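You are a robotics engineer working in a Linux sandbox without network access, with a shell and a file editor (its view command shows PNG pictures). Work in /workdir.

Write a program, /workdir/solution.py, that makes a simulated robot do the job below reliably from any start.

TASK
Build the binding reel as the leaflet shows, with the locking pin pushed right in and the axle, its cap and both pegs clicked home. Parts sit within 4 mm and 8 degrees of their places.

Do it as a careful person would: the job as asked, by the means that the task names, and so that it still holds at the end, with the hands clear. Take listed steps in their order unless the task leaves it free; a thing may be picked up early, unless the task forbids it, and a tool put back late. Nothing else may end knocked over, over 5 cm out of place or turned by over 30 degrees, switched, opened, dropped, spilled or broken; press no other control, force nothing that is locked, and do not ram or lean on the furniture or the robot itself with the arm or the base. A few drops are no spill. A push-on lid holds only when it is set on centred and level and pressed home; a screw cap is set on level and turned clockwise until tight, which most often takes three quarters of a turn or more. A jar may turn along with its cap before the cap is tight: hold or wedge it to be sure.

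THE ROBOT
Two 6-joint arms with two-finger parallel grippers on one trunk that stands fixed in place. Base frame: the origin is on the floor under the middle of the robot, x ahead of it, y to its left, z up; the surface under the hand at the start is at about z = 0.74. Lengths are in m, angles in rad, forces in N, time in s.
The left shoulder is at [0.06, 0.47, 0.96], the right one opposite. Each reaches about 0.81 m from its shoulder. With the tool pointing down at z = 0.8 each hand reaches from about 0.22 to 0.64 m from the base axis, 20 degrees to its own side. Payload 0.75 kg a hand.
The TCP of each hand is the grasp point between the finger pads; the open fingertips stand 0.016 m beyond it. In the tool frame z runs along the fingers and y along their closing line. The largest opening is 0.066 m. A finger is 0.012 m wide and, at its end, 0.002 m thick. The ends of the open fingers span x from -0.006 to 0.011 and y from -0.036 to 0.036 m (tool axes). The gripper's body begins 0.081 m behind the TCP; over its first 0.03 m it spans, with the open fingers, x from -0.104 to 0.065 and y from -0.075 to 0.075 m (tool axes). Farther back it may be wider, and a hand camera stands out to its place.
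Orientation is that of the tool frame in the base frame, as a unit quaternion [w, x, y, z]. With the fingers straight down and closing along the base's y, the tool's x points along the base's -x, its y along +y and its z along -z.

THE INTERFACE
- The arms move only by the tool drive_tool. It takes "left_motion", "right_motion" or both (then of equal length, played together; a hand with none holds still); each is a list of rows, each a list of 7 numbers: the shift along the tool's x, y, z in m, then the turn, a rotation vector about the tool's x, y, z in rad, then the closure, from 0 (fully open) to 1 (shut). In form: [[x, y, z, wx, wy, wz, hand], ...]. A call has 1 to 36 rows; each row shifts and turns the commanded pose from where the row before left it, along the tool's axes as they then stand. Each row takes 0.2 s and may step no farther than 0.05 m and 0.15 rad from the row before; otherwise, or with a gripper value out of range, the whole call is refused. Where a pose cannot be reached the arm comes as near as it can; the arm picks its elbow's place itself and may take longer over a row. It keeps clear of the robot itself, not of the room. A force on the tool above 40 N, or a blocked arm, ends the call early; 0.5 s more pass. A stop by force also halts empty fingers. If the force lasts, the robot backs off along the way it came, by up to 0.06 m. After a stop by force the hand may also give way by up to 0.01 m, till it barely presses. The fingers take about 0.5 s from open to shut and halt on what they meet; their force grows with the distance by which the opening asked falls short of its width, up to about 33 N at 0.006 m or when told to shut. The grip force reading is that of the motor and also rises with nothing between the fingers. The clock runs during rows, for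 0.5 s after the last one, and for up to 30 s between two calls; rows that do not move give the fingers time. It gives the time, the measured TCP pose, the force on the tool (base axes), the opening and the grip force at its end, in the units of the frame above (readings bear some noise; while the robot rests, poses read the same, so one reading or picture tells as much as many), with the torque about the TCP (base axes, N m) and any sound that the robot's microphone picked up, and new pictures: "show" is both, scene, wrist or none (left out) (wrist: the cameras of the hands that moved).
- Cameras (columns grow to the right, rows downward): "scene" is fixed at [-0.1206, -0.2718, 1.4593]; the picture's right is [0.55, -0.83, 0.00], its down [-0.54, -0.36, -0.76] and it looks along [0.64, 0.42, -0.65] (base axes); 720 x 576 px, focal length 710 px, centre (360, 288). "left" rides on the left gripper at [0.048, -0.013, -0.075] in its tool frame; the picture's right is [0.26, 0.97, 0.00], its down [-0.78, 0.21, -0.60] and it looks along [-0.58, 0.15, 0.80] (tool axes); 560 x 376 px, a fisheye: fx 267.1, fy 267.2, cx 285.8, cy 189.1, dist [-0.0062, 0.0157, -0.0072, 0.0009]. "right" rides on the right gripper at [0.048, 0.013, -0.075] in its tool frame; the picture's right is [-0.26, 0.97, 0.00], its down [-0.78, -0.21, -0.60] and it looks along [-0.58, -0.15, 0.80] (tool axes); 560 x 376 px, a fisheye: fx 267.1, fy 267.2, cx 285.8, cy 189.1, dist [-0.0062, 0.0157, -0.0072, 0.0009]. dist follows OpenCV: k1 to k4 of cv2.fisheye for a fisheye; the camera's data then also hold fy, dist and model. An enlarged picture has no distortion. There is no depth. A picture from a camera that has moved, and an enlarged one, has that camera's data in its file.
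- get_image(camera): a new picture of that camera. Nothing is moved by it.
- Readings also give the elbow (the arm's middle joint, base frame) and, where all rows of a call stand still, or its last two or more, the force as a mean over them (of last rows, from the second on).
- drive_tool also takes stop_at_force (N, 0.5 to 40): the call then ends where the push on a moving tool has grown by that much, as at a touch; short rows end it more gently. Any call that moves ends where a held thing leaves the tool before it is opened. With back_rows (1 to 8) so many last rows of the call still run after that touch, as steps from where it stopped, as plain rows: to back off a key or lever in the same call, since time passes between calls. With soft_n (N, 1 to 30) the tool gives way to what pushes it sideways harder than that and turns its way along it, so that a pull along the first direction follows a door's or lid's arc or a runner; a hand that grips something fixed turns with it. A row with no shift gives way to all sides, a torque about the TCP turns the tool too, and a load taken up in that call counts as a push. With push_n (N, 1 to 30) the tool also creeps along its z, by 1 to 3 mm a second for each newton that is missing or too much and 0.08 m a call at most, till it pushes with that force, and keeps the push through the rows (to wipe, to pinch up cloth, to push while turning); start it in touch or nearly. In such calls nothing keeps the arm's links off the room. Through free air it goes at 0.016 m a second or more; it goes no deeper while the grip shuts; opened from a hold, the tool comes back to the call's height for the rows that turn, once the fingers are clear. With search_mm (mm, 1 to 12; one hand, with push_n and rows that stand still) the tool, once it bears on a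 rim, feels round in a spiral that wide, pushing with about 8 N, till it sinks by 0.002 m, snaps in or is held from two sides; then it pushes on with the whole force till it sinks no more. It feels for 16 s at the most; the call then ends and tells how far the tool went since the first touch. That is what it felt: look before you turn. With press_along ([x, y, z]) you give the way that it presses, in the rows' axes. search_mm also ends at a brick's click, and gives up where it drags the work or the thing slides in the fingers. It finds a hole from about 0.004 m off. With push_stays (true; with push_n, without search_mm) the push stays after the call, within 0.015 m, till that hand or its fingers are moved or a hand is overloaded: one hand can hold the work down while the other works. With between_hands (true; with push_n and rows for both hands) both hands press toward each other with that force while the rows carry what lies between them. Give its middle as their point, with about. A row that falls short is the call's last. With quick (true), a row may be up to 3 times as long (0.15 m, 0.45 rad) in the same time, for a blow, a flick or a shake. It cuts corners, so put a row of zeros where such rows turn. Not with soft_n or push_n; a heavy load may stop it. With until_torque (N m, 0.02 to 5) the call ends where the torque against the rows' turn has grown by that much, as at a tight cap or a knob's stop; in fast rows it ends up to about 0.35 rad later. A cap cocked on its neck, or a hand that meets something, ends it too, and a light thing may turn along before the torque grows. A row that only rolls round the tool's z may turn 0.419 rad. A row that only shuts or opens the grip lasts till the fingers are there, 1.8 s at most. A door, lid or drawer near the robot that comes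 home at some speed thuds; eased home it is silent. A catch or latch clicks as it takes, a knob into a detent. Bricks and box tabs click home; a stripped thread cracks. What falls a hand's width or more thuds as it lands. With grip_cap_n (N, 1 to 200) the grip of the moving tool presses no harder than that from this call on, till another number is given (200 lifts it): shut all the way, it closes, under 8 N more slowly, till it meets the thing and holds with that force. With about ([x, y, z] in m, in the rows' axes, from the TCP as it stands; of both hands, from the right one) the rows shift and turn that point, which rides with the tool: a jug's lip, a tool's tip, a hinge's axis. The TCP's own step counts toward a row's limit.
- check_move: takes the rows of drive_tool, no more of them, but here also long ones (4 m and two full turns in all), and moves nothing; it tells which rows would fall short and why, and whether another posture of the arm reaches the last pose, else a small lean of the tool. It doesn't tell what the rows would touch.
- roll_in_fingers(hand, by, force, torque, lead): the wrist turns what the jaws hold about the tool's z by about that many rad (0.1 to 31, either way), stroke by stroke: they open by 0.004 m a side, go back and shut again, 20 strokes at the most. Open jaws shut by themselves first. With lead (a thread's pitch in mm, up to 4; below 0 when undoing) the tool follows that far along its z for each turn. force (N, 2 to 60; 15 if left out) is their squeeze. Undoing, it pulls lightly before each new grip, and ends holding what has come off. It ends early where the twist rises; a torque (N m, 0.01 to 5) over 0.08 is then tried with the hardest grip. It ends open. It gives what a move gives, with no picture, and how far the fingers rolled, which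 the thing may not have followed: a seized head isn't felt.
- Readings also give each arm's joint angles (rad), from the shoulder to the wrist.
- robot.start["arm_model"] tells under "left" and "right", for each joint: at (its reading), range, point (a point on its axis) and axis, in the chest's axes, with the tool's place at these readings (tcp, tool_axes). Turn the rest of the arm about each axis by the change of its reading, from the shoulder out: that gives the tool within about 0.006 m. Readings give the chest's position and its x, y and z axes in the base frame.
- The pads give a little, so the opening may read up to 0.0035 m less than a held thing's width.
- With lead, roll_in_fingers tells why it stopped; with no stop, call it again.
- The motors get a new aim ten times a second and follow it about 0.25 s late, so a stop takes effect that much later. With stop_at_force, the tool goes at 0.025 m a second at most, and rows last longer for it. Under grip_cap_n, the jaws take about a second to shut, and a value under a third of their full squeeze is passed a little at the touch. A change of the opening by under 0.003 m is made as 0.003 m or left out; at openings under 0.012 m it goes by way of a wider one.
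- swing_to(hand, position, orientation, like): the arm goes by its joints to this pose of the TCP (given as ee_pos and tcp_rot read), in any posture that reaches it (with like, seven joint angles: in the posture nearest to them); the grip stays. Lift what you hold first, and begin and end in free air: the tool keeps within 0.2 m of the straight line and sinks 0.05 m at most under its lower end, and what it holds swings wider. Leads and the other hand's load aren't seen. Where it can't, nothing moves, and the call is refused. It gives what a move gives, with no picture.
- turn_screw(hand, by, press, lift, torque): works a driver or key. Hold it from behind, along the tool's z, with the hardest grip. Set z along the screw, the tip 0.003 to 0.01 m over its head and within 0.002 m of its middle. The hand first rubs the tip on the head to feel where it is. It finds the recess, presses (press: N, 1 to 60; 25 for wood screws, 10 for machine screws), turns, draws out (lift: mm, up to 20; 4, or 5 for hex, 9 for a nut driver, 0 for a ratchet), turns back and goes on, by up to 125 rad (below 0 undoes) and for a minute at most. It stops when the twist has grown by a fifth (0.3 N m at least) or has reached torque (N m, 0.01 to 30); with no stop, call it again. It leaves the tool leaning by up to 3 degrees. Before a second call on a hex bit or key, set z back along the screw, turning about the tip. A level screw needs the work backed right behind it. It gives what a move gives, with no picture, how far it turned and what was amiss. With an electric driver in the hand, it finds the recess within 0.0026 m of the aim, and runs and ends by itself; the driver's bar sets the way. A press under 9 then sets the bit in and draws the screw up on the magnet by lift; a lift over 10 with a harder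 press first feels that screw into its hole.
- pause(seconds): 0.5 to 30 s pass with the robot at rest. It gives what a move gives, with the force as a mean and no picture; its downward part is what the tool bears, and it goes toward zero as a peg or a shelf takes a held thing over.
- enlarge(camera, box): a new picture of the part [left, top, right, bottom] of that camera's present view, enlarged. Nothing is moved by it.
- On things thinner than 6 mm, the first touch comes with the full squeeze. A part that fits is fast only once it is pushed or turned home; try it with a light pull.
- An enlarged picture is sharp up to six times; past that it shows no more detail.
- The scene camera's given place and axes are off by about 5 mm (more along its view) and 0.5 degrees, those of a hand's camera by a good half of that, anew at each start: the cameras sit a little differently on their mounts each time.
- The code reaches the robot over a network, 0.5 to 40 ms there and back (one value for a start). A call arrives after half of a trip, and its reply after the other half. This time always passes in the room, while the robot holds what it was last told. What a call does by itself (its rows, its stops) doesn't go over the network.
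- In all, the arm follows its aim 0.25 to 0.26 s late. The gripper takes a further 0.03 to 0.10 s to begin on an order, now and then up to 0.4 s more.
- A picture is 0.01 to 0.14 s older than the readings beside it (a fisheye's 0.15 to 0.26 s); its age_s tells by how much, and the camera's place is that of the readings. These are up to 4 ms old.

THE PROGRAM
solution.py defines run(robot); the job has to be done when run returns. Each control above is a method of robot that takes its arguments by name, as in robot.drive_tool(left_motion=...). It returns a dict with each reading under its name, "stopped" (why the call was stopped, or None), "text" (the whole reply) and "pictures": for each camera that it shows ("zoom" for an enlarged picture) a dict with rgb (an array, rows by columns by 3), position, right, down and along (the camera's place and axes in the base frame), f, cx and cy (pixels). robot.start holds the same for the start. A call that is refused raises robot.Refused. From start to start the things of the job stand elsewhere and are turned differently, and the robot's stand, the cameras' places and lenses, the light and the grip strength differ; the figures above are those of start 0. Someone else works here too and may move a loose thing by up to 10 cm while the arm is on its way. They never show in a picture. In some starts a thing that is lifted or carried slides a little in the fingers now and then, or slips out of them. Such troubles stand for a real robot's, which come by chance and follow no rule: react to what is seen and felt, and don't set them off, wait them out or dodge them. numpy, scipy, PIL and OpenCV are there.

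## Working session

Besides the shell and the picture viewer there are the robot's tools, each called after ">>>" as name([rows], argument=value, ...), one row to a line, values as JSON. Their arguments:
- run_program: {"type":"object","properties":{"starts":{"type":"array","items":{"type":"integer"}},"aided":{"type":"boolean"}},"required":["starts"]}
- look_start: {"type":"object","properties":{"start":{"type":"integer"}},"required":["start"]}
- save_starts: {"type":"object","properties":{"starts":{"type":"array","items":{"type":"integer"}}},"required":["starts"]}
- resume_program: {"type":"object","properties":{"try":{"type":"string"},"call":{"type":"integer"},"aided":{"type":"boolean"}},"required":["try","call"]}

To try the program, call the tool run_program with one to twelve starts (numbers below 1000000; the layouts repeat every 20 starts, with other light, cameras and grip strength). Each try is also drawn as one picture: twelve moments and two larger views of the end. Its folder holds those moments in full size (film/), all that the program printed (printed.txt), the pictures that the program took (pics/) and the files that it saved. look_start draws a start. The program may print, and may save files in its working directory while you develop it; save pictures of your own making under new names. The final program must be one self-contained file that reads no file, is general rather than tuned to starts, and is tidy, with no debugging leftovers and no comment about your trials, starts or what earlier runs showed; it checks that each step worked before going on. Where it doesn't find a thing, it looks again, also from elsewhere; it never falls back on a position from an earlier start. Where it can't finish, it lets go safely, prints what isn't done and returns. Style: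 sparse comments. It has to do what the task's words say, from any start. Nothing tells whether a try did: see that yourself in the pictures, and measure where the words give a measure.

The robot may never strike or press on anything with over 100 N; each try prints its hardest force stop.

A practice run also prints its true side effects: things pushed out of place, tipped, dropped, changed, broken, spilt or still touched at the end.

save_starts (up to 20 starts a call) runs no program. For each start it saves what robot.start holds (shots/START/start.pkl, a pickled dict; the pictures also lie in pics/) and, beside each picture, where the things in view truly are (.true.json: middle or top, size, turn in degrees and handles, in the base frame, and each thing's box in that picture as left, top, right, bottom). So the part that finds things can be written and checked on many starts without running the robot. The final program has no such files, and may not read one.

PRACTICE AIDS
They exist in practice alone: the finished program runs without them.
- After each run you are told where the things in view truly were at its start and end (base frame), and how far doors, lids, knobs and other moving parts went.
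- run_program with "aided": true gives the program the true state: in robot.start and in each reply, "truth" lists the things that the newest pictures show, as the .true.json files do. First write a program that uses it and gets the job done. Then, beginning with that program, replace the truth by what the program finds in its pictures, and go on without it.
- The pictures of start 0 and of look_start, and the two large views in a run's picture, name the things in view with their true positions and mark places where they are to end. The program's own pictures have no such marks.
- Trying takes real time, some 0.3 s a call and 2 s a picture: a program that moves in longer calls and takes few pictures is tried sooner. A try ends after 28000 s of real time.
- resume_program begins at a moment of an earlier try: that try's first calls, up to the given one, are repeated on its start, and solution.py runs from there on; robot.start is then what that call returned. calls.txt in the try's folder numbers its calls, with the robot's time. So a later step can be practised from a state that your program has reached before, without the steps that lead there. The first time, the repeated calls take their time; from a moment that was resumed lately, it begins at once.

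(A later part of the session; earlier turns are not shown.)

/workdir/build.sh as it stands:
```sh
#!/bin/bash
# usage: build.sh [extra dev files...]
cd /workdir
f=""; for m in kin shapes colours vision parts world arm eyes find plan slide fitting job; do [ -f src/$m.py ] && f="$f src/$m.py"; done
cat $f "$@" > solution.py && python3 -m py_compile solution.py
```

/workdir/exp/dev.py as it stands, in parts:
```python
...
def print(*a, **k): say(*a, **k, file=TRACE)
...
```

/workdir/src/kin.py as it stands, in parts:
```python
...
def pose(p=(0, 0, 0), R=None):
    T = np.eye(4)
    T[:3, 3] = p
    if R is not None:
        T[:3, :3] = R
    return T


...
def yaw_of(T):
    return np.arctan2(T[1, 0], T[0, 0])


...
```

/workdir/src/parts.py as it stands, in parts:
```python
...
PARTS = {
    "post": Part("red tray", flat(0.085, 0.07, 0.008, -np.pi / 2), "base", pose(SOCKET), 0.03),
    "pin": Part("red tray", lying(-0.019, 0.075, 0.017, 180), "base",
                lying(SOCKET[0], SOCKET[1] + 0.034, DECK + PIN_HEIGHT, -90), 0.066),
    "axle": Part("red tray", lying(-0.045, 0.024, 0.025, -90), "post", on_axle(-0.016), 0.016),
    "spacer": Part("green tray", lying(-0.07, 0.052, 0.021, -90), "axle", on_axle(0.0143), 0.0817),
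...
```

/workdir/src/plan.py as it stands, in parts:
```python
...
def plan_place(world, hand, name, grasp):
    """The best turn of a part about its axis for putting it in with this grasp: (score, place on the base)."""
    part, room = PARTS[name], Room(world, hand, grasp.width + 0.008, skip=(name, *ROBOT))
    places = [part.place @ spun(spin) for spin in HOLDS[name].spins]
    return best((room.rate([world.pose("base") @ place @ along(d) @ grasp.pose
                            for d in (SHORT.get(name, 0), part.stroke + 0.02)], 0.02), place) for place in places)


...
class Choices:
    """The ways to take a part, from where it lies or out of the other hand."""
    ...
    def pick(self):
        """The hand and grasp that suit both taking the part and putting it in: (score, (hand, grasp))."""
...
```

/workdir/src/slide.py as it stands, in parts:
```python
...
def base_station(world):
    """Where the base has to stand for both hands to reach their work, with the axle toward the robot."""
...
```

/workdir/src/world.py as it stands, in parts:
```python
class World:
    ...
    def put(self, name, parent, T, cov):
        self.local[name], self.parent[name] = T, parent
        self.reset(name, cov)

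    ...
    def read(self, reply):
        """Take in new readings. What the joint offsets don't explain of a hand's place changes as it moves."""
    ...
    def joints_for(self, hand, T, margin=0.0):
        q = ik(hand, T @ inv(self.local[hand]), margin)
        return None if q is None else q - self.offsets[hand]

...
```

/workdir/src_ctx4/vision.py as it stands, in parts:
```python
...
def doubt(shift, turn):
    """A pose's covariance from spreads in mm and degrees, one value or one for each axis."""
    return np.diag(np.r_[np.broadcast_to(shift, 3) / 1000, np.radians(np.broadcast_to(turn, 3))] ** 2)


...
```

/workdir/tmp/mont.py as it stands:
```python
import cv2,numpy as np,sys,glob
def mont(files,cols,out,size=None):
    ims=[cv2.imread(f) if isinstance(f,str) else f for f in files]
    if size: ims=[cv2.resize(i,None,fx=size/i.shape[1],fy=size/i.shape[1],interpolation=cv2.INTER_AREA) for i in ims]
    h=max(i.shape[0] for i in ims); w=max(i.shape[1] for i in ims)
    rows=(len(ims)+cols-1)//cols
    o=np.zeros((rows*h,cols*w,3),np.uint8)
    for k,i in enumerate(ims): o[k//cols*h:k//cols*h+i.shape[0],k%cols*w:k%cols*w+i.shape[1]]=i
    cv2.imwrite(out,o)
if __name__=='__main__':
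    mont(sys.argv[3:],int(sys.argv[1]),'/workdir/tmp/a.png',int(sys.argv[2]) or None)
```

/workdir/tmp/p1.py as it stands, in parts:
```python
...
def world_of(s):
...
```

```bash
cd /workdir && cat src/slide.py src/fitting.py exp/dev.py
```

```text
# On the table's plane, points and directions are complex numbers.
BASE_HALF, TRAY_HALF = 0.13 + 0.085j, 0.15 + 0.125j
BASE_DRAG, BASE_RADIUS = 9.0, 0.125
Shove = namedtuple("Shove", "point force length")
SHOVES = Shove(*map(np.array, zip(*[
    (k * point, k * inward * np.exp(1j * skew), length)
    for point, inward in [(x + 0.085j, -1j) for x in (-0.108, -0.06, -0.02, 0.02, 0.06, 0.108)]
    + [(0.13 + y * 1j, -1) for y in (-0.062, -0.02, 0.02, 0.062)]
    for k in (1, -1) for skew in (-0.2, 0, 0.2) for length in (0.012, 0.025, 0.042, 0.06)])))


def planar(T):
    return T[0, 3] + 1j * T[1, 3], yaw_of(T)


def spatial(c, z=0.0):
    return np.stack(np.broadcast_arrays(np.real(c), np.imag(c), z), -1)


def shoved(place, yaw, shove, part=1.0):
    """Where the base gets to when it is pushed at a point of its edge."""
    turn = (np.conj(shove.point) * shove.force).imag / BASE_RADIUS ** 2 * shove.length * part
    return place + shove.force * shove.length * part * np.exp(1j * (yaw + turn / 2)), yaw + turn


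def base_clearance(world, place, yaw):
    """How far the base there keeps from the trays, the leaflet and the table's front edge."""
    def corners(c, a, half):
        return [c + k * np.exp(1j * a) * h for k in (1, -1) for h in (half, np.conj(half))]

    def outside(points, c, a, half):
        local = [(p - c) * np.exp(-1j * a) for p in points]
        return [np.maximum(abs(p.real) - half.real, abs(p.imag) - half.imag) for p in local]

    trays, own = [planar(world.pose(name)) for name in OWNER], corners(place, yaw, BASE_HALF)
    gaps = [0.21 - abs((p - (trays[0][0] + trays[1][0]) / 2).real + 0.005) for p in own]
    for tray in trays:
        gaps += outside(own, *tray, TRAY_HALF) + outside(corners(*tray, TRAY_HALF), place, yaw, BASE_HALF)
    return np.min(gaps, 0)


def station_rating(rooms, B):
    """How easily the hands reach their work with the base at pose B."""
    return min(max(rooms[OWNER[PARTS[name].tray]].ease(B @ PARTS[name].place @ spun(spin) @ grasp.pose)[1]
                   for spin in spins for grasp in HOLDS[name].grasps[-2:])
               for name, spins in (("post", [0]), ("roll", [-1.2, 1.2]), ("cap", [-1.2, -0.9, 0.9, 1.2])))


def base_station(world):
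    """Where the base has to stand for both hands to reach their work, with the axle toward the robot."""
    rooms, options = {hand: Room(world, hand) for hand in SIDE}, []
    middle = np.mean([world.pose(name)[0, 3] for name in OWNER])
    for x in middle + np.arange(-0.06, 0.001, 0.015):
        for yaw in np.radians([160, 167, 174, 181]):
            for y in np.arange(0.07, 0.28, 0.01):
                free, B = base_clearance(world, x + 1j * y, yaw), flat(x, y, TABLE, yaw)
                if free > 0.02:
                    options.append((min(station_rating(rooms, B), 0.9) + min(free, 0.035) * 5 + 0.2 * yaw, B))
    return best(options)[1]


def within_reach(point, force):
    """Roughly, whether either hand can push there in that direction."""
    wrists = [point - 0.216 * force * lean for lean in (0.3, 0.3 + 0.5j, 0.3 - 0.5j, 0.5j, -0.5j)]
    return np.min([abs(w - complex(*shoulder(hand)[:2])) for w in wrists for hand in SIDE], 0) < 0.57


def first_shove(world, goal, allowed, depth=9, beam=250):
    """The number of the shove that begins the best way to the goal, by a beam search."""
    place, yaw = map(np.atleast_1d, planar(world.pose("base")))
    target, heading = planar(goal)
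    heading, first = yaw[0] + wrap(heading - yaw[0]), None
    least = min(0.014, base_clearance(world, place, yaw)[0] - 0.002)
    for _ in range(depth):
        ends = [shoved(place[:, None], yaw[:, None], SHOVES, part) for part in (0, 0.5, 1)]
        fine = np.all([within_reach(p + SHOVES.point * np.exp(1j * a), SHOVES.force * np.exp(1j * a))
                       for p, a in ends[::2]] + [base_clearance(world, *end) > least for end in ends[1:]], 0)
        if first is None:
            fine &= allowed
        if not fine.any():
            break
        row, column = np.nonzero(fine)
        place, yaw = ends[2][0][fine], ends[2][1][fine]
        first = column if first is None else first[row]
        left = np.hypot(abs(place - target) / 0.015, (yaw - heading) / 0.07)
        order = np.argsort(left)
        cells = np.round([place.real / 0.008, place.imag / 0.008, yaw / 0.04]).T[order[:20 * beam]]
        order = order[np.sort(np.unique(cells, axis=0, return_index=True)[1])[:beam]]
        place, yaw, first = place[order], yaw[order], first[order]
        if left[order[0]] < 0.8:
            break
    return None if first is None else first[0]


def shove_poses(world, shove, hands):
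    """The hand and its poses for a shove, from beside the base's edge to the end: (score, (hand, poses))."""
    place, yaw = planar(world.pose("base"))
    track = [p + np.exp(1j * a) * shove.point for p, a in (shoved(place, yaw, shove, t) for t in np.linspace(0, 1, 5))]
    ahead = spatial(shove.force * np.exp(1j * shoved(place, yaw, shove, 0.5)[1]))
    side, options = np.cross(Z, ahead), []
    for hand in hands:
        room = Room(world, hand, 0, skip=("base", *ROBOT))
        for lean in (0.4, 0.2, 0.0):
            for sway in (-0.7, -0.35, 0, 0.35, 0.7):
                for k in (1, -1):
                    back = ahead * (0.005 + 0.004 * (0.4 - lean) / 0.4)
                    poses = [aim(spatial(p, TABLE + 0.011) - back, lean * ahead + sway * side - Z, k * side) @ pose(-TIP)
                             for p in track]
                    begin = pose(-0.012 * spatial(shove.force * np.exp(1j * yaw))) @ poses[0]
                    score = room.rate([begin, raised(begin, 0.05), poses[2], poses[4]], 0.005)
                    options.append((score * (1 + lean - 0.3 * abs(sway)), (hand, [begin, *poses])))
    return best(options)


def plan_shove(world, goal, hands):
    allowed = np.ones(len(SHOVES.point), bool)
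    while (i := first_shove(world, goal, allowed)) is not None:
        shove = Shove(*(column[i] for column in SHOVES))
        score, (hand, poses) = shove_poses(world, shove, hands)
        if score > 0.2:
            return shove, hand, poses
        allowed &= (SHOVES.point != shove.point) | (SHOVES.length < shove.length)
    raise Trouble("the base can't be pushed into reach")


CLICKS = "axle", "cap", "first peg", "second peg"


def place_on_host(name, place):
    host = PARTS[name].host
    return place if host == "base" else inv(PARTS[host].place) @ place


class Thrust:
    """One hand moving a part along the line that leads to its seat."""

    def __init__(self, job, hand, name, place):
        self.job, self.world, self.arm, self.hand, self.name = job, job.world, job.arms[hand], hand, name
        self.part, self.local, job.worker = PARTS[name], place_on_host(name, place), hand

    @property
    def seat(self):
        return self.world.pose(self.part.host) @ self.local

    @property
    def off(self):
        """Where the point that bears the force is from its last place, in the seat's axes."""
        return at(inv(self.seat) @ self.arm.pose, self.point) - at(self.grasp, self.point)

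    def tool(self, P):
        return self.seat @ P @ self.grasp

    def press(self, steps):
        """Take the part through (pose, force along its way) steps."""
        reply = self.arm.press([(self.tool(P), -self.seat[:3, 2] * force) for P, force in steps], self.point)
        print("  press", round(steps[-1][0][2, 3] * 1000, 1), steps[-1][1], "off", self.off * 1000, "F", reply[self.hand + "_contact_force"] @ self.seat[:3, :3], "W" * (len(steps) > 5))

    def advance(self, depth):
        """Go on to that distance from the seat in light steps; tells whether the part got there."""
        stuck = 0
        while (before := self.off[2]) > depth + 0.0015:
            if stuck > 3:
                return False
            if stuck:
                self.press(self.coax(before - 0.002, stuck))
            else:
                self.press([(along(max(before - 0.005, depth)), 1.5)])
            stuck = 0 if before - self.off[2] > 0.0012 else stuck + 1
        return True

    def click(self, count):
        """Press ever harder till more than `count` clicks have been heard."""
        if self.name not in CLICKS or self.world.clicks > count:
            return
        helper = self.part.host != "base" and self.job.hold_down(OTHER[self.hand], self.seat[:3, 3])
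        for force in (4, 7, 9, 11, 13, 16, 19, 22):
            self.press([(along(self.off[2] - 0.0015), force)])
            if self.world.clicks > count or self.off[2] < -0.012:
                break
        self.arm.relax()
        if helper:
            helper.relax()
            helper.leave(raised(helper.pose, 0.04))


class Push(Thrust):
    """Shut fingertips pushing a part the rest of its way."""

    point = TIP

    def __init__(self, job, name):
        place = job.world.pose(PARTS[name].host) @ place_on_host(name, PARTS[name].place)
        score, (hand, self.grasp) = plan_push(job.world, name, place)
        print("push", name, hand, round(score, 2), (place @ self.grasp)[:3, 2])
        if score <= 0:
            raise Trouble(f"no room to push the {name} home")
        super().__init__(job, hand, name, PARTS[name].place)

    def coax(self, depth, level):
        return [(along(depth), 1.5 + 1.2 * level)]

    def run(self, count):
        job = self.job
        self.arm.grip(0)
        job.go(self.hand, self.tool(along(job.proud(self.name) + 0.03)))
        job.look_at(self.hand, self.name)
        self.arm.trim(self.tool(along(job.proud(self.name) + 0.005)), TIP, 0.001, self.seat[:3, 2])
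        self.advance(-0.002)
        self.click(count)
        job.assume(self.name, max(self.off[2], 0))
        self.arm.leave(self.tool(along(self.off[2] + 0.035)))


class Fitting(Thrust):
    """One hand putting the part that it holds into its place."""

    def __init__(self, job, hand, name, place):
        super().__init__(job, hand, name, place)
        self.nose, self.cameras = Z * SHAPES[name].corners[:, 2].min(), ["scene", hand]

    @property
    def grasp(self):
        return inv(self.world.local[self.name])

    @property
    def point(self):
        return at(self.world.local[self.name], self.nose)

    @property
    def mouth(self):
        return at(self.seat, self.nose + Z * self.part.stroke)

    def look(self, cameras):
        """The cameras that saw both the part and what takes it."""
        self.job.check_grip(self.hand, self.name)
        self.world.shake(self.name)
        middle = (self.mouth + at(self.world.pose(self.name), self.nose)) / 2
        radius = max(0.035, np.abs(SHAPES[self.name].corners[:, :2]).max() * 1.25)
        return [camera for camera in cameras
                if {self.name, self.part.host} <= self.job.look_at(camera, self.name, (middle, radius))]

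    def coax(self, depth, level):
        circle = 0.001 * (level + 0.3) * np.exp(1j * np.linspace(0, 2 * np.pi, 9))
        return [(pose(p), 1.5 + 0.5 * level) for p in spatial(np.r_[circle, 0], depth)]

    def entry(self, height):
        """The part's pose before its hole. The post's foot has no lead-in, so it goes in by one corner."""
        return self.cornered(0.0022, height, 1) if self.name == "post" else along(self.part.stroke + height)

    def cornered(self, inset, height, lean):
        corner = np.array([0.012, 0.02, 0])
        tilt = rot(np.array([-0.065, 0.11, 0]) * lean)
        return pose(corner + (-inset, -inset, self.part.stroke + height), tilt) @ pose(-corner)

    def call_helper(self):
        """Bring the other hand's camera to where it sees what this hand's camera can't."""
        other, axis = OTHER[self.hand], self.seat[:3, 2]
        first = unit(self.mouth - self.world.pose(self.hand + " camera")[:3, 3])
        blind = unit(first - axis * (first @ axis))
        path = plan_view(self.world, other, self.mouth, 0.17, [self.name, self.part.host],
                         lambda sight: 0.1 + np.linalg.norm(np.cross(sight, blind)) ** 2)
        if path:
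            self.job.route(other, path)
            self.cameras = [other, "scene", self.hand]

    def line_up(self):
        for _ in range(4):
            seen = self.look(self.cameras)
            if len(seen) < 2 and len(self.cameras) < 3:
                self.call_helper()
                seen = self.look(self.cameras)
            if not seen:
                return False
            miss = self.off - at(self.entry(0.003), self.nose) + self.nose
            print("  miss", miss * 1000, step_of(self.seat @ self.entry(0), self.world.pose(self.name))[3:] * 57.3, seen)
            if np.hypot(*miss[:2]) < 0.001 and abs(miss[2]) < 0.002:
                break
            left = self.arm.trim(self.tool(self.entry(0.003)), self.point, 0.0006, self.seat[:3, 2])
            print("  trim", left * 1000)
            if np.linalg.norm(miss) < 0.008 and left < 0.001:
                break
        return True

    def engage(self):
        """Lead the part a little way into its hole; tells whether it went."""
        stroke = self.part.stroke
        if self.name == "post":
            self.press([(self.cornered(0.0022, -0.002, 1), 0.5)])
            self.press([(self.cornered(-0.003, -0.004, 1), 1.5)])
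            self.press([(self.cornered(-0.002, -0.006, 0.6), 2), (self.cornered(-0.001, -0.009, 0.2), 2)])
        else:
            self.press([(along(stroke), 0), (along(stroke - 0.002), 0.5)])
        if not self.advance(stroke - 0.008):
            return False
        self.look([self.hand])
        print("  engaged", self.off * 1000)
        return self.off[2] < stroke - 0.003 and np.hypot(*self.off[:2]) < 0.005

    def release(self):
        arm, back = self.arm, standoff(self.name, self.grasp)
        depth = max(self.off[2], 0)
        arm.relax()
        arm.grip(self.job.width[self.hand] + 0.009)
        self.job.assume(self.name, depth)
        arm.haven = arm.pose @ along(-back)
        arm.leave(arm.haven)

    def run(self, count):
        """Put the part in and let go of it."""
        job, short = self.job, SHORT.get(self.name, 0)
        job.go(self.hand, self.tool(self.entry(0.03)))
        if not self.look([self.hand]) and not self.look(["scene"]):
            self.call_helper()
            if not self.look(self.cameras[:1]):
                job.search("base", job.spot("base")[0])
                job.slide_base()
                raise Trouble(f"the {self.name} and its place couldn't be seen together")
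        for attempt in range(4):
            self.arm.line(self.tool(self.entry(0.007)), 0.3)
            if attempt == 1:
                self.call_helper()
            if self.line_up() and self.engage() and (self.advance(short) or self.off[2] < short + 0.005):
                break
        else:
            raise Trouble(f"the {self.name} won't go in")
        try:
            if not short:
                self.press([(along(self.off[2] - 0.003), 3)])
            self.click(count)
        finally:
            self.release()


import pickle, time, os
np.set_printoptions(suppress=True, precision=2, linewidth=200)
say, TRACE = print, open("trace.txt", "w", buffering=1)
def print(*a, **k): say(*a, **k, file=TRACE)
T0 = time.time()
MM = np.array([1e3] * 3 + [57.3] * 3)
TRUE = {"reel base": "base", "reel post": "post", "locking pin": "pin", "binding roll": "roll", "guide bar": "bar",
        "reel axle": "axle", "axle cap": "cap", "guide peg": "peg", "green parts tray": "green tray", "red parts tray": "red tray"}


class Spy:
    """Development wrapper: counts calls and keeps replies."""
    def __init__(self, robot, n=0):
        self.r, self.n, self.start, self.Refused, self.truth, self.log = robot, n, robot.start, robot.Refused, {}, []
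        self.note(robot.start)

    def note(self, reply):
        for t in reply.get("truth") or []:
            self.truth[TRUE.get(t["name"], t["name"])] = dict(t, n=self.n)
        if "t" in reply:
            self.last = reply

    def __getattr__(self, name):
        if name.startswith("__"): raise AttributeError(name)
        def call(**kw):
            self.n += 1
            reply = getattr(self.r, name)(**kw)
            self.note(reply)
            self.log.append((self.n, name, kw, {k: v for k, v in reply.items() if k != "pictures"}))
            odd = [l for l in reply["text"].split("\n") if not l.startswith(("t:", "left_e", "right_e", "left_mean", "right_mean", "left_tcp", "right_tcp", "left_con", "right_con", "left_mom", "right_mom", "left_fin", "right_fin", "left_grip_f", "right_grip_f", "left_joint", "right_joint", "chest", "left joints", "right joints", "stops so far"))] if "t" in reply else []
            if odd: print("   #%d" % self.n, name, odd, reply["stopped"] or "")
            return reply
        return call

    def __getstate__(self):
        return {}


def true_flat(spy, name):
    t = spy.truth[name]
    yaw = np.radians(t["yaw"])
    if "tray" in name: yaw = wrap(2 * (yaw + np.pi / 2)) / 2
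    return flat(t["centre"][0], t["centre"][1], TABLE, yaw)


def overlay(pic, items, others=()):
    im = np.ascontiguousarray(np.clip(pic.rgb, 0, 255).astype(np.uint8)[..., ::-1])
    for k, (shape, M) in enumerate(items):
        e = visible_edges(pic, shape, M, [o for j, o in enumerate(items) if j != k] + list(others), 4.0)
        if len(e["p"]):
            o, s = edge_peaks(pic, e, 3, 1)
            for p, oo, ss in zip(e["px"], o[:, 0], s[:, 0]):
                x, y = np.round(p).astype(int)
                im[y:y + 2, x:x + 2] = (0, 255, 0) if abs(oo) < 1.5 and ss > .15 else (255, 0, 255)
    return im


_match, _look, _shoot = Eyes.match, Eyes.look, Eyes.shoot
def match(self, camera, pics, name, *a, **k):
    M = self.world.between(camera + " camera", name)[0]
    f = _match(self, camera, pics, name, *a, **k)
    d = step_of(M, f.pose) * MM if f else 0
    self.notes.append(f"{name} {f.share:.2f}/{f.support:.0f} {np.linalg.norm(d[:3]):.1f}mm {np.linalg.norm(d[3:]):.1f}d" if f else name + " -")
    return f
def shoot(self, camera, *a, **k):
    self.notes = []
    self.pics = _shoot(self, camera, *a, **k)
    os.makedirs("looks", exist_ok=True)
    pickle.dump((camera, self.world.__dict__, [dict(p.__dict__, rgb=p.rgb.astype(np.float16), tone=None) for p in self.pics]), open("looks/%04d.pkl" % self.robot.n, "wb"))
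    return self.pics
def look(self, camera, *a, **k):
    seen = _look(self, camera, *a, **k)
    print(f" #{self.robot.n} {camera[0]}:", "; ".join(self.notes))
    pickle.dump(self.world.__dict__, open("looks/%04d.after" % self.robot.n, "wb"))
    return seen
Eyes.match, Eyes.look, Eyes.shoot = match, look, shoot


def checkpoint(job, tag, f=None):
    plain = lambda o: {k: v for k, v in o.__dict__.items() if k not in ("robot", "world", "eyes", "arms", "pics", "lens", "job", "arm", "shape", "part")}
    job.kept = plain(f) if f else None
    pickle.dump((job.robot.n, job.world.__dict__, plain(job), plain(job.eyes), {k: v.__dict__ for k, v in job.eyes.lens.items()},
                 {h: plain(a) for h, a in job.arms.items()}), open(f"ck_{tag}.pkl", "wb"))
    print(f"== {tag} call {job.robot.n} t {job.robot.last['t']} real {time.time() - T0:.0f} cpu {time.process_time():.0f}")


def restore(robot, path):
    n, w, j, e, lens, arms = pickle.load(open("/workdir/runs/" + path, "rb"))
    spy = Spy(robot, n)
    def make(cls, d, **k):
        o = cls.__new__(cls); o.__dict__.update(d, **k); return o
    world = make(World, w); world.__dict__.setdefault('clicks', 0)
    return make(Job, j, robot=spy, world=world, eyes=make(Eyes, e, robot=spy, world=world, lens={k: make(Picture, v) for k, v in lens.items()}),
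                arms={h: make(Arm, d, robot=spy, world=world) for h, d in arms.items()})


def cheat(job):
    w, spy = job.world, job.robot
    spy.get_image(camera="scene")
    rng = np.random.default_rng(1)
    if "red tray" not in spy.truth:
        t = spy.truth["post"]; yaw = np.radians(t["yaw"] + 96)
        spy.truth["red tray"] = dict(centre=np.array(t["centre"]) - rot(Z * yaw) @ [.085, .07, 0], yaw=t["yaw"] + 6)
    for n in ("base", "red tray", "green tray"):
        w.put(n, None, true_flat(spy, n) @ flat(*rng.normal(size=2) * .004, 0, rng.normal() * .02), ON_TABLE)
    for n, p in PARTS.items():
        T = p.cradle if p.cradle is not None else inv(true_flat(spy, p.tray)) @ true_flat(spy, "bar") @ along(.008)
        w.put(n, p.tray, T, carried(doubt((1.5, 1.5, .5), (1, 1, 4)), pose(R=T[:3, :3].T)))


def _search(self, name):
    print("SEARCH", name)
    self.park("left"); self.robot.get_image(camera="scene"); self.robot.get_image(camera="left")
    self.world.put(name, None, true_flat(self.robot, name), ON_TABLE)
if not hasattr(Job, "search"): Job.search = _search


def tell(job, name):
    spy = job.robot
    spy.get_image(camera="scene")
    t = spy.truth["peg" if "peg" in name else name]
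    print("  truth", name, spy.n - t["n"], (np.array(t["centre"]) - at(job.world.pose(name), SHAPES[name].middle)) * 1000, t["yaw"], t["tilt"], "base", apart(true_flat(spy, "base"), job.world.pose("base"))[[0, 1, 5]] * MM[[0, 1, 5]])


def truly(job, name):
    spy = job.robot; B = true_flat(spy, "base")
    t = spy.truth.get("peg" if "peg" in name else name)
    if t: print("  TRUE", name, "age", spy.n - t["n"], (at(inv(B), t["centre"]) - at(PARTS[name].place, SHAPES[name].middle)) * 1000, "tilt", t["tilt"], "base", spy.truth["base"]["centre"], spy.truth["base"]["yaw"])
```

```bash
cd /workdir && cat tmp/lib.py tmp/p1.py tmp/layouts.py tmp/v.py; ls exp tmp runs | head -150; ./build.sh && echo ok
```

```text
import os,json,glob,pickle,sys,time
for f in os.environ.get('MODS','kin shapes colours vision parts world arm eyes find plan slide fitting job').split():
    if os.path.exists(f'/workdir/src/{f}.py'): exec(compile(open(f'/workdir/src/{f}.py').read(),f,'exec'))
sys.path.insert(0,'/workdir/tmp')
from mont import mont
np.set_printoptions(suppress=True,linewidth=200,precision=2)
def loadpic(png):
    d=json.load(open(png[:-4]+'.json')); d['rgb']=cv2.imread(png)[...,::-1]; return Picture(d)
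def draw(pic,items,scale=1,others=(),im=None):
    if im is None: im=cv2.resize(np.clip(pic.rgb,0,255).astype(np.uint8)[...,::-1],None,fx=scale,fy=scale,interpolation=cv2.INTER_CUBIC)
    for k,(shape,M) in enumerate(items):
        e=visible_edges(pic,shape,M,[o for j,o in enumerate(items) if j!=k]+list(others),4.0)
        if not len(e['p']): continue
        o,s=edge_peaks(pic,e,3,1)
        for p,oo,ss in zip(e['px'],o[:,0],s[:,0]):
            q=np.round((p+0.5)*scale-0.5).astype(int)
            im[max(q[1],0):q[1]+1+(scale>1),max(q[0],0):q[0]+1+(scale>1)]=(0,255,0) if abs(oo)<1 and ss>.15 else (255,0,255)
    return im
def hitz(pic,px,z,C=None):
    C=pic.pose if C is None else C
    r=pic.rays(px)@C[:3,:3].T
    return C[:3,3]+r*((z-C[2,3])/r[...,2:])
exec(open('/workdir/tmp/layouts.py').read().split("if __na"+"me__")[0])
def world_of(s):
    start=pickle.load(open(f'/workdir/shots/{s}/start.pkl','rb')); W=World(start); t=truths(s)
    if 'red parts tray' not in t: t['red parts tray']=[dict(centre=(np.array(t['reel post'][0]['centre'])-rot(Z*np.radians(t['reel post'][0]['yaw']+96))@[.085,.07,0]),yaw=t['reel post'][0]['yaw']+6)] if 'reel post' in t else None
    if t['red parts tray'] is None: return None
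    def fl(n,tray=False):
        u=t[n][0]; yaw=np.radians(u['yaw'])
        return flat(*u['centre'][:2],TABLE,wrap(2*(yaw+np.pi/2))/2 if tray else yaw)
    c=doubt(1,1); W.put('base',None,fl('reel base'),c)
    for n in ('red','green'):
        if n+' parts tray' not in t: return None
        W.put(n+' tray',None,fl(n+' parts tray',True),c)
    for n,p in PARTS.items():
        W.put(n,p.tray,p.cradle if p.cradle is not None else inv(W.pose(p.tray))@fl('guide bar')@along(.008) if 'guide bar' in t else flat(.026,0,.008,0),c)
    return W
def goal_of(W):
    G=W.pose('green tray'); x=G[0,3]-.035
    y=.112
    while SHAPES['green tray'].clearance(at(inv(G)@flat(x,y,TABLE,np.pi),SHAPES['base'].skin)).min()<.022: y+=.003
    return flat(x,y,TABLE,np.pi)
if __name__=='__main__':
  for s in map(int,sys.argv[1:]):
    W=world_of(s)
    if W is None: print(s,'no tray'); continue
    t=time.time(); W.local['base']=base_station(W); print(s,W.local['base'][:2,3],np.degrees(yaw_of(W.local['base'])).round(),end=' ')
    for n,p in PARTS.items():
        sc,(h,G)=plan_pick(W,n); s2,place=plan_place(W,h,n,G)
        A=W.pose(n)@G; B=W.pose('base')@place@G
        if len(sys.argv)<4: print(f'  {n:11s} {h} {sc/max(s2,.01):.2f} {s2:.2f} pick z',A[:3,2],'x',A[:3,0],'place z',B[:3,2],'x',B[:3,0],W.joints_for(h,B))
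        else: print(f'{n[:3]}{h[0].upper()} {sc/max(s2,.01):.1f}/{s2:.1f}',end=' ')
        W.put(n,'base',p.place,doubt(1,1))
    print('%.0fs'%(time.time()-t))
exec(open('/workdir/tmp/lib.py').read())
def truths(s):
    out={}
    for f in glob.glob(f'/workdir/shots/{s}/pics/*.true.json'):
        d=json.load(open(f)); d=d if isinstance(d,list) else d.get('things',d)
        for t in d:
            out.setdefault(t['name'],[])
            if not any(np.allclose(t['centre'],u['centre']) for u in out[t['name']]): out[t['name']].append(t)
    return out
if __name__=='__main__':
  for s in range(20):
    t=truths(s); b=t['reel base'][0]; B=flat(*b['centre'][:2],TABLE,np.radians(b['yaw']))
    so=at(B,SOCKET); d=np.linalg.norm((so-shoulder('left'))[:2])
    def f(n): 
        return (*t[n][0]['centre'][:2],t[n][0]['yaw']) if n in t else None
    print(s,'base',f('reel base'),'d %.3f'%d,'red',f('red parts tray'),'green',f('green parts tray'),'leaf',f('binding reel leaflet'),'bar',f('guide bar'))
# usage: v.py run size look[:pic] ...   overlays of the estimates after each look -> tmp/a.png
exec(open('/workdir/tmp/lib.py').read())
def mk(cls,d): o=cls.__new__(cls); o.__dict__.update(d); return o
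def load_look(run,n,after=True):
    d=glob.glob(f'/workdir/runs/{run}*')[0]+'/looks/%04d'%n
    cam,w,pics=pickle.load(open(d+'.pkl','rb'))
    if after and os.path.exists(d+'.after'): w=pickle.load(open(d+'.after','rb'))
    out=[]
    for p in pics:
        p=mk(Picture,p); p.rgb=p.rgb.astype(np.float32); p.tone=np.log(p.rgb+25); out.append(p)
    return cam,mk(World,w),out
def shown(cam,W,pic,raw=False,hands=False):
    if raw: return np.clip(pic.rgb,0,255).astype(np.uint8)[...,::-1].copy()
    V=inv(W.pose(cam+' camera')); B={n:(s,V@T) for n,(s,T) in W.bodies().items()}
    return draw(pic,[v for n,v in B.items() if 'arm' not in n and (hands or n not in SIDE)],others=[v for n,v in B.items() if 'arm' in n or (n in SIDE and not hands)])
if __name__=='__main__':
    run,size=sys.argv[1],int(sys.argv[2]); ims=[]
    for a in sys.argv[3:]:
        raw='r' in a; hands='h' in a; before='b' in a; a=a.strip('rhb'); n,_,i=a.partition(':')
        cam,W,pics=load_look(run,int(n),not before)
        for k in ([int(i)] if i else range(len(pics))):
            k=min(k,len(pics)-1); im=shown(cam,W,pics[k],raw,hands)
            if not raw and size<500:
                r=shown(cam,W,pics[k],True); m=cv2.dilate((im!=r).any(2).astype(np.uint8),np.ones((2,2)))>0
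                g=(im[...,1]==255)&(im[...,0]==0); g=cv2.dilate(g.astype(np.uint8),np.ones((2,2)))>0
                r[m]=(255,0,255); r[g]=(0,255,0); im=r
            cv2.putText(im,f'{n} {cam}',(5,25),0,.8,(255,255,0),2); ims.append(im)
    mont(ims,1400//size,'/workdir/tmp/a.png',size)
exp:
common.py
dev.py
e1.py
e2.py
e3.py
e4.py
e5.py
e6.py
e7.py
e8.py
e9.py
f1.py
f2.py
f3.py
g1.py
g2.py
g3.py
g4.py
g5.py
g6.py
h1.py

runs:
002_start1
003_start3
004_start3
005_start3
006_start0
007_start0
007_start12
007_start3
007_start4
007_start5
007_start9
008_start0
009_start0
009_start29
010_start0
011_start0
012_start0
012_start29
013_start29
014_start29
015_start0
015_start29
016_start0
017_start0
017_start36
018_start29
019_start29
020_start29
021_start29
022_start29
023_start29
024_start29
025_start29
026_start29
027_start29
028_start29
029_start29
030_start29
031_start29
032_start29
033_start29
034_start29
035_start29
036_start29

tmp:
009_start0.fits
009_start29.fits
V.pkl
W0.pkl
a.png
b.png
base_views.pkl
c.png
dims.py
f1.py
f2.py
f3.py
f4.py
f5.py
f6.py
f7.py
f8.py
f9.py
g1.py
g2.py
g3.py
g4.py
g5.py
g6.py
guard.pkl
h1.py
h2.py
h3.py
layouts.py
lib.py
m0.png
m1.png
m2.png
m3.png
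models.py
mont.py
o1
o2
p1.py
p2.py
plot.py
prof
q1.py
q2.py
q3.py
rel.py
t
v.py
ok
```

```bash
cd /workdir && python3 - <<'E'
s=open('tmp/p1.py').read()
s=s[:s.index("if __name__")]+'''if __name__=='__main__':
  for s in map(int,sys.argv[1:]):
    W=world_of(s)
    if W is None: print(s,'no tray'); continue
    t=time.time(); W.local['base']=base_station(W); print(s,W.local['base'][:2,3],np.degrees(yaw_of(W.local['base'])).round(),end=' ')
    for n,p in PARTS.items():
        sc,ch=Choices(W,n).pick()
        if not ch: print(n,'NONE',end=' '); W.put(n,'base',p.place,doubt(1,1)); continue
        h,G=ch; s2,place=plan_place(W,h,n,G)
        A=W.pose(n)@G.pose; B=W.pose('base')@place@G.pose
        if len(sys.argv)<4: print(f'  {n:11s} {h} {sc/max(s2,.01):.2f} {s2:.2f} pick z',A[:3,2],'x',A[:3,0],'place z',B[:3,2],'x',B[:3,0],W.joints_for(h,B))
        else: print(f'{n[:3]}{h[0].upper()} {sc/max(s2,.01):.1f}/{s2:.1f}',end=' ')
        W.put(n,'base',p.place,doubt(1,1))
    print('%.0fs'%(time.time()-t),flush=True)
'''
open('tmp/p1.py','w').write(s)
E
(timeout 500 python3 tmp/p1.py 0 1 2 3 4 5 6 7 8 9 > tmp/o1 2>&1 &) ; timeout 500 python3 tmp/p1.py 10 11 12 13 14 15 16 17 18 19 > tmp/o2 2>&1; sleep 5; cat tmp/o1 tmp/o2
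```

```text
0 [0.45 0.13] 174.0 posL 1.1/0.8 pinL 0.4/0.5 axlL 1.3/1.0 spaR 1.1/0.5 plaR 1.0/0.7 rolR 1.1/0.3 craR 1.3/0.4 capR 1.1/0.4 firL 1.2/0.8 secL 1.2/0.8 barL 0.5/0.5 15s
1 [0.4  0.11] 174.0 posL 1.3/0.9 pinL 0.4/0.5 axlL 1.3/1.0 spaR 1.0/0.5 plaR 1.1/0.8 rolR 1.3/0.3 craR 1.3/0.4 capR 1.1/0.5 firL 1.2/0.8 secL 1.2/0.8 barL 0.4/0.5 16s
2 [0.4  0.12] 174.0 posL 1.3/0.9 pinL 0.6/0.5 axlL 1.2/1.0 spaR 1.1/0.5 plaR 1.2/0.8 rolR 1.3/0.3 craR 1.3/0.4 capR 1.2/0.5 firL 1.2/0.8 secL 1.2/0.8 barL 0.5/0.5 16s
3 [0.44 0.14] 174.0 posL 1.2/0.9 pinL 0.5/0.5 axlL 1.3/1.0 spaR 1.0/0.5 plaR 0.9/0.7 rolR 1.1/0.3 craR 1.3/0.4 capR 1.1/0.4 firL 1.2/0.8 secL 1.2/0.8 barL 0.5/0.5 15s
4 [0.45 0.15] 174.0 posL 1.3/0.8 pinL 0.4/0.5 axlL 1.3/1.0 spaR 1.0/0.4 plaR 0.9/0.7 rolR 1.1/0.3 craR 1.3/0.4 capR 1.2/0.4 firL 1.2/0.8 secL 1.2/0.8 barL 0.5/0.5 14s
5 [0.45 0.12] 174.0 posL 1.0/0.8 pinL 0.3/0.5 axlL 1.3/1.0 spaR 1.1/0.5 plaR 1.2/0.7 rolR 1.2/0.3 craR 1.3/0.4 capR 1.2/0.4 firL 1.2/0.8 secL 1.2/0.8 barL 0.5/0.5 14s
6 [0.4  0.12] 174.0 posL 1.3/0.9 pinL 0.4/0.5 axlL 1.3/1.0 spaR 1.1/0.5 plaR 1.2/0.8 rolR 1.3/0.3 craR 1.3/0.4 capR 1.1/0.5 firL 1.2/0.8 secL 1.2/0.8 barL 0.5/0.5 16s
7 [0.44 0.12] 174.0 posL 1.2/0.8 pinL 0.5/0.5 axlL 1.3/1.0 spaR 1.0/0.5 plaR 1.0/0.8 rolR 1.2/0.3 craR 1.3/0.4 capR 1.2/0.4 firL 1.2/0.8 secL 1.2/0.8 barL 0.5/0.5 15s
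8 [0.4  0.11] 174.0 posL 1.3/0.9 pinL 0.3/0.5 axlL 1.3/1.0 spaR 1.0/0.6 plaR 1.2/0.9 rolR 1.3/0.3 craR 1.3/0.4 capR 1.1/0.5 firL 1.2/0.8 secL 1.2/0.8 barL 0.4/0.6 18s
9 [0.38 0.2 ] -179.0 posL 1.3/1.0 pinL 0.5/0.5 axlL 1.3/1.0 spaR 0.9/0.4 plaL 0.8/0.9 rolR 1.0/0.3 craR 1.3/0.4 capR 1.2/0.4 firL 1.2/0.8 secL 1.2/0.8 barL 0.5/0.6 17s
10 [0.33 0.2 ] -179.0 posL 1.3/1.0 pinL 0.5/0.5 axlL 1.2/1.0 spaR 1.1/0.4 plaL 0.9/0.9 rolR 1.1/0.3 craR 1.3/0.4 capR 1.1/0.4 firL 1.2/0.8 secL 1.2/0.8 barL 0.6/0.5 19s
11 [0.39 0.16] 174.0 posL 1.3/1.0 pinL 0.5/0.5 axlL 1.3/1.0 spaR 1.1/0.5 plaR 0.9/0.8 rolR 1.1/0.3 craR 1.3/0.4 capR 1.1/0.4 firL 1.2/0.8 secL 1.2/0.8 barL 0.5/0.5 16s
12 [0.43 0.21] -179.0 posL 1.3/1.0 pinL 0.5/0.5 axlL 1.3/1.0 spaL 0.5/0.5 plaL 0.8/0.9 rolR 0.7/0.2 craR 1.1/0.3 capR 1.1/0.3 firL 1.3/0.8 secL 1.2/0.8 barL 0.5/0.5 17s
13 [0.38 0.22] -179.0 posL 1.3/1.0 pinL 0.5/0.5 axlL 1.3/1.0 spaL 0.7/0.5 plaL 0.9/0.9 rolR 0.9/0.2 craR 1.2/0.3 capR 1.1/0.3 firL 1.2/0.8 secL 1.2/0.8 barL 0.6/0.4 20s
14 [0.4  0.13] 174.0 posL 1.3/0.9 pinL 0.7/0.5 axlL 1.2/1.0 spaR 1.1/0.5 plaR 1.2/0.8 rolR 1.2/0.3 craR 1.3/0.4 capR 1.2/0.5 firL 1.2/0.8 secL 1.2/0.8 barL 0.5/0.6 17s
15 [0.44 0.15] 174.0 posL 1.3/0.8 pinL 0.4/0.5 axlL 1.3/1.0 spaR 0.9/0.5 plaR 0.7/0.7 rolR 1.0/0.3 craR 1.3/0.4 capR 1.2/0.4 firL 1.2/0.8 secL 1.2/0.8 barL 0.5/0.5 17s
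16 [0.39 0.11] 174.0 posL 1.3/0.9 pinL 0.5/0.5 axlL 1.3/1.0 spaR 1.0/0.6 plaR 1.3/0.9 rolR 1.3/0.3 craR 1.3/0.4 capR 1.1/0.5 firL 1.2/0.8 secL 1.2/0.8 barL 0.5/0.6 20s
17 [0.44 0.13] 174.0 posL 1.1/0.8 pinL 0.4/0.5 axlL 1.3/1.0 spaR 1.1/0.5 plaR 1.1/0.7 rolR 1.2/0.3 craR 1.3/0.4 capR 1.1/0.4 firL 1.2/0.8 secL 1.2/0.8 barL 0.5/0.5 14s
18 [0.4  0.11] 174.0 posL 1.3/0.9 pinL 0.4/0.5 axlL 1.3/1.0 spaR 1.1/0.6 plaR 1.2/0.9 rolR 1.3/0.3 craR 1.3/0.4 capR 1.1/0.5 firL 1.2/0.8 secL 1.2/0.8 barL 0.5/0.6 16s
19 [0.34 0.14] 174.0 posL 1.2/1.0 pinL 0.4/0.5 axlL 1.2/1.0 spaR 1.0/0.6 plaR 1.2/0.8 rolR 1.3/0.3 craR 1.3/0.4 capR 1.1/0.5 firL 1.2/0.8 secL 1.2/0.8 barL 0.6/0.5 14s
```

>>> run_program(starts=[20,21,22,24,32,27], aided=true)

```text
start 20: the program ran to its end; ended at 2419 s after 1168 calls; force stops 0; side effects: br end is still touched; picture: runs/037_start20/film.png
truly, at the start (base frame, m): reel base middle [0.465, 0.23, 0.766], turned -24.0 degrees; reel post middle [0.579, 0.61, 0.808], turned -96.0 degrees; locking pin middle [0.432, 0.616, 0.757], turned -90.0 degrees; spacer middle [0.421, -0.079, 0.761], turned -161.0 degrees; plain disc middle [0.565, -0.047, 0.803], turned -164.0 degrees; binding roll middle [0.567, -0.114, 0.786], turned -161.0 degrees; crank disc middle [0.569, -0.195, 0.803], turned 92.0 degrees; guide bar middle [0.524, 0.49, 0.754], turned -90.0 degrees; reel axle middle [0.449, 0.513, 0.765], turned -91.0 degrees; axle cap middle [0.423, -0.161, 0.762], turned 95.0 degrees; guide peg middle [0.594, 0.52, 0.776], turned -90.0 degrees; guide peg middle [0.594, 0.46, 0.776], turned -90.0 degrees; green parts tray middle [0.492, -0.13, 0.755], turned -89.0 degrees; binding reel leaflet middle [0.795, 0.184, 0.873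], turned -97.0 degrees
truly, at the end (base frame, m): reel base middle [0.453, 0.128, 0.766], turned 174.0 degrees; reel post middle [0.529, 0.098, 0.822], turned -6.0 degrees; locking pin middle [0.531, 0.107, 0.778], turned 174.0 degrees; spacer middle [0.502, 0.101, 0.861], turned 83.0 degrees; plain disc middle [0.49, 0.102, 0.861], turned 85.0 degrees; binding roll middle [0.471, 0.104, 0.86], turned 84.0 degrees; crank disc middle [0.437, 0.108, 0.859], turned 84.0 degrees; guide bar middle [0.547, 0.55, 0.754], turned -88.0 degrees; reel axle middle [0.48, 0.103, 0.861], turned -92.0 degrees; axle cap middle [0.376, 0.048, 0.998], turned -66.0 degrees; guide peg middle [0.594, 0.52, 0.776], turned -90.0 degrees; guide peg middle [0.593, 0.46, 0.776], turned -90.0 degrees; green parts tray middle [0.492, -0.131, 0.755], turned -89.0 degrees
FAILED <run_path>.Trouble: the cap won't go home

start 21: the program ran to its end; ended at 1470 s after 888 calls; force stops 0; side effects: br end is still touched; picture: runs/037_start21/film.png
truly, at the start (base frame, m): reel base middle [0.451, 0.174, 0.766], turned 27.0 degrees; reel post middle [0.538, 0.56, 0.808], turned -99.0 degrees; locking pin middle [0.392, 0.573, 0.757], turned -93.0 degrees; spacer middle [0.383, -0.095, 0.761], turned -170.0 degrees; plain disc middle [0.53, -0.084, 0.803], turned -173.0 degrees; binding roll middle [0.522, -0.151, 0.786], turned -170.0 degrees; crank disc middle [0.512, -0.231, 0.803], turned 83.0 degrees; guide bar middle [0.468, 0.49, 0.754], turned -17.0 degrees; reel axle middle [0.403, 0.469, 0.765], turned -94.0 degrees; axle cap middle [0.373, -0.177, 0.762], turned 86.0 degrees; guide peg middle [0.548, 0.469, 0.776], turned -93.0 degrees; guide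 peg middle [0.545, 0.409, 0.776], turned -93.0 degrees; green parts tray middle [0.446, -0.156, 0.755], turned -97.0 degrees
truly, at the end (base frame, m): reel base middle [0.407, 0.11, 0.766], turned 175.0 degrees; reel post middle [0.483, 0.081, 0.822], turned -6.0 degrees; locking pin middle [0.485, 0.09, 0.778], turned 175.0 degrees; plain disc middle [0.444, 0.084, 0.861], turned 85.0 degrees; binding roll middle [0.424, 0.086, 0.86], turned 85.0 degrees; crank disc middle [0.391, 0.089, 0.859], turned 84.0 degrees; guide bar middle [0.468, 0.49, 0.754], turned -17.0 degrees; reel axle middle [0.434, 0.085, 0.861], turned -89.0 degrees; axle cap middle [0.365, 0.053, 1.003], turned -90.0 degrees; guide peg middle [0.548, 0.469, 0.776], turned -93.0 degrees; guide peg middle [0.545, 0.409, 0.776], turned -93.0 degrees; green parts tray middle [0.446, -0.156, 0.755], turned -97.0 degrees; binding reel leaflet middle [0.75, 0.209, 0.873], turned -89.0 degrees
FAILED <run_path>.Trouble: the fingers missed the cap

start 22: the program ran to its end; ended at 1794 s after 925 calls; force stops 0; side effects: br end is still touched; picture: runs/037_start22/film.png
truly, at the start (base frame, m): reel base middle [0.41, 0.207, 0.766], turned 170.0 degrees; reel post middle [0.545, 0.542, 0.808], turned -111.0 degrees; locking pin middle [0.405, 0.586, 0.757], turned -105.0 degrees; spacer middle [0.359, -0.111, 0.761], turned -153.0 degrees; plain disc middle [0.497, -0.059, 0.803], turned -156.0 degrees; binding roll middle [0.508, -0.125, 0.786], turned -153.0 degrees; crank disc middle [0.522, -0.205, 0.803], turned 100.0 degrees; guide bar middle [0.442, 0.477, 0.754], turned -109.0 degrees; reel axle middle [0.393, 0.482, 0.765], turned -106.0 degrees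; axle cap middle [0.373, -0.192, 0.762], turned 103.0 degrees; guide peg middle [0.535, 0.451, 0.776], turned -105.0 degrees; guide peg middle [0.519, 0.393, 0.776], turned -105.0 degrees; green parts tray middle [0.437, -0.151, 0.755], turned -80.0 degrees
truly, at the end (base frame, m): reel base middle [0.394, 0.129, 0.766], turned 176.0 degrees; reel post middle [0.472, 0.102, 0.822], turned -4.0 degrees; locking pin middle [0.473, 0.111, 0.778], turned 176.0 degrees; plain disc middle [0.433, 0.104, 0.861], turned 87.0 degrees; binding roll middle [0.413, 0.105, 0.86], turned 87.0 degrees; crank disc middle [0.38, 0.107, 0.859], turned 85.0 degrees; guide bar middle [0.442, 0.477, 0.754], turned -109.0 degrees; reel axle middle [0.422, 0.105, 0.861], turned -86.0 degrees; axle cap middle [0.283, -0.524, 1.027], turned -120.0 degrees; guide peg middle [0.535, 0.451, 0.776], turned -105.0 degrees; guide peg middle [0.519, 0.393, 0.776], turned -105.0 degrees; green parts tray middle [0.437, -0.151, 0.755], turned -80.0 degrees
FAILED <run_path>.Trouble: the left hand can't reach that far

start 24: the program ran to its end; ended at 2485 s after 1181 calls; force stops 0; side effects: br end is still touched; picture: runs/037_start24/film.png
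truly, at the start (base frame, m): reel base middle [0.451, 0.225, 0.766], turned -58.0 degrees; reel post middle [0.579, 0.61, 0.808], turned -96.0 degrees; locking pin middle [0.432, 0.615, 0.757], turned -90.0 degrees; spacer middle [0.415, -0.053, 0.761], turned -162.0 degrees; plain disc middle [0.559, -0.021, 0.803], turned -165.0 degrees; binding roll middle [0.56, -0.088, 0.786], turned -162.0 degrees; crank disc middle [0.562, -0.169, 0.803], turned 91.0 degrees; guide bar middle [0.524, 0.49, 0.754], turned -90.0 degrees; reel axle middle [0.449, 0.512, 0.765], turned -91.0 degrees; axle cap middle [0.416, -0.135, 0.762], turned 94.0 degrees; guide peg middle [0.594, 0.52, 0.776], turned -90.0 degrees; guide peg middle [0.594, 0.46, 0.776], turned -90.0 degrees; green parts tray middle [0.486, -0.104, 0.755], turned -89.0 degrees
truly, at the end (base frame, m): reel base middle [0.454, 0.146, 0.766], turned 173.0 degrees; reel post middle [0.529, 0.114, 0.822], turned -7.0 degrees; spacer middle [0.503, 0.118, 0.861], turned 82.0 degrees; plain disc middle [0.49, 0.119, 0.861], turned 83.0 degrees; binding roll middle [0.47, 0.122, 0.86], turned 83.0 degrees; crank disc middle [0.437, 0.126, 0.859], turned 83.0 degrees; guide bar middle [0.523, 0.49, 0.754], turned -90.0 degrees; reel axle middle [0.48, 0.121, 0.861], turned -90.0 degrees; axle cap middle [0.38, 0.047, 1.009], turned -75.0 degrees; guide peg middle [0.593, 0.52, 0.776], turned -90.0 degrees; guide peg middle [0.593, 0.46, 0.776], turned -90.0 degrees; green parts tray middle [0.486, -0.104, 0.755], turned -89.0 degrees
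FAILED <run_path>.Trouble: the cap won't go home

start 32: the program ran to its end; ended at 741 s after 399 calls; force stops 0; side effects: none; picture: runs/037_start32/film.png
truly, at the start (base frame, m): reel base middle [0.483, 0.308, 0.766], turned -94.0 degrees; reel post middle [0.579, 0.66, 0.808], turned -96.0 degrees; locking pin middle [0.432, 0.665, 0.757], turned -90.0 degrees; spacer middle [0.416, 0.02, 0.761], turned -161.0 degrees; plain disc middle [0.56, 0.054, 0.803], turned -163.0 degrees; binding roll middle [0.563, -0.013, 0.786], turned -161.0 degrees; crank disc middle [0.566, -0.094, 0.803], turned 93.0 degrees; guide bar middle [0.522, 0.561, 0.754], turned -105.0 degrees; reel axle middle [0.449, 0.562, 0.765], turned -91.0 degrees; axle cap middle [0.419, -0.062, 0.762], turned 95.0 degrees; guide peg middle [0.594, 0.57, 0.776], turned -90.0 degrees; guide peg middle [0.594, 0.51, 0.776], turned -90.0 degrees; green parts tray middle [0.488, -0.029, 0.755], turned -88.0 degrees
truly, at the end (base frame, m): reel base middle [0.5, 0.226, 0.766], turned -176.0 degrees; reel post middle [0.579, 0.66, 0.808], turned -96.0 degrees; locking pin middle [0.432, 0.665, 0.757], turned -90.0 degrees; spacer middle [0.416, 0.02, 0.761], turned 2.0 degrees; plain disc middle [0.56, 0.055, 0.803], turned 3.0 degrees; binding roll middle [0.563, -0.012, 0.786], turned -178.0 degrees; crank disc middle [0.566, -0.093, 0.803], turned 92.0 degrees; guide bar middle [0.522, 0.561, 0.754], turned -105.0 degrees; reel axle middle [0.449, 0.562, 0.765], turned -91.0 degrees; axle cap middle [0.419, -0.062, 0.762], turned -179.0 degrees; guide peg middle [0.594, 0.57, 0.776], turned -90.0 degrees; guide peg middle [0.594, 0.51, 0.776], turned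 -90.0 degrees; red parts tray middle [0.494, 0.59, 0.754], turned -90.0 degrees; green parts tray middle [0.488, -0.029, 0.755], turned -88.0 degrees; binding reel leaflet middle [0.827, 0.297, 0.873], turned -102.0 degrees
FAILED <run_path>.Trouble: the base won't go where both hands reach it

start 27: the program ran to its end; ended at 1761 s after 943 calls; force stops 0; side effects: none; picture: runs/037_start27/film.png
truly, at the start (base frame, m): reel base middle [0.533, 0.214, 0.766], turned -110.0 degrees; reel post middle [0.58, 0.611, 0.808], turned -101.0 degrees; locking pin middle [0.434, 0.629, 0.757], turned -95.0 degrees; spacer middle [0.414, -0.083, 0.761], turned -162.0 degrees; plain disc middle [0.558, -0.053, 0.803], turned -165.0 degrees; binding roll middle [0.559, -0.12, 0.786], turned -162.0 degrees; crank disc middle [0.56, -0.201, 0.803], turned 91.0 degrees; guide bar middle [0.511, 0.552, 0.754], turned -86.0 degrees; reel axle middle [0.442, 0.525, 0.765], turned -96.0 degrees; axle cap middle [0.415, -0.165, 0.762], turned 94.0 degrees; guide peg middle [0.587, 0.52, 0.776], turned -95.0 degrees; guide peg middle [0.581, 0.46, 0.776], turned -95.0 degrees; green parts tray middle [0.484, -0.134, 0.755], turned -89.0 degrees
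truly, at the end (base frame, m): reel base middle [0.455, 0.131, 0.766], turned 174.0 degrees; reel post middle [0.532, 0.101, 0.822], turned -7.0 degrees; locking pin middle [0.533, 0.111, 0.778], turned 175.0 degrees; spacer middle [0.505, 0.104, 0.861], turned 84.0 degrees; plain disc middle [0.493, 0.105, 0.861], turned 85.0 degrees; binding roll middle [0.472, 0.107, 0.86], turned 85.0 degrees; crank disc middle [0.439, 0.11, 0.859], turned 84.0 degrees; guide bar middle [0.511, 0.552, 0.754], turned -86.0 degrees; reel axle middle [0.482, 0.106, 0.861], turned -92.0 degrees; axle cap middle [0.474, 0.107, 0.776], turned 83.0 degrees; guide peg middle [0.587, 0.52, 0.776], turned -95.0 degrees; guide peg middle [0.581, 0.46, 0.776], turned -95.0 degrees; binding reel leaflet middle [0.784, 0.249, 0.873], turned -91.0 degrees; red parts tray middle [0.489, 0.549, 0.754], turned -95.0 degrees; green parts tray middle [0.484, -0.135, 0.755], turned -89.0 degrees
FAILED <run_path>.Trouble: the cap lies where the fingers can't take it
```

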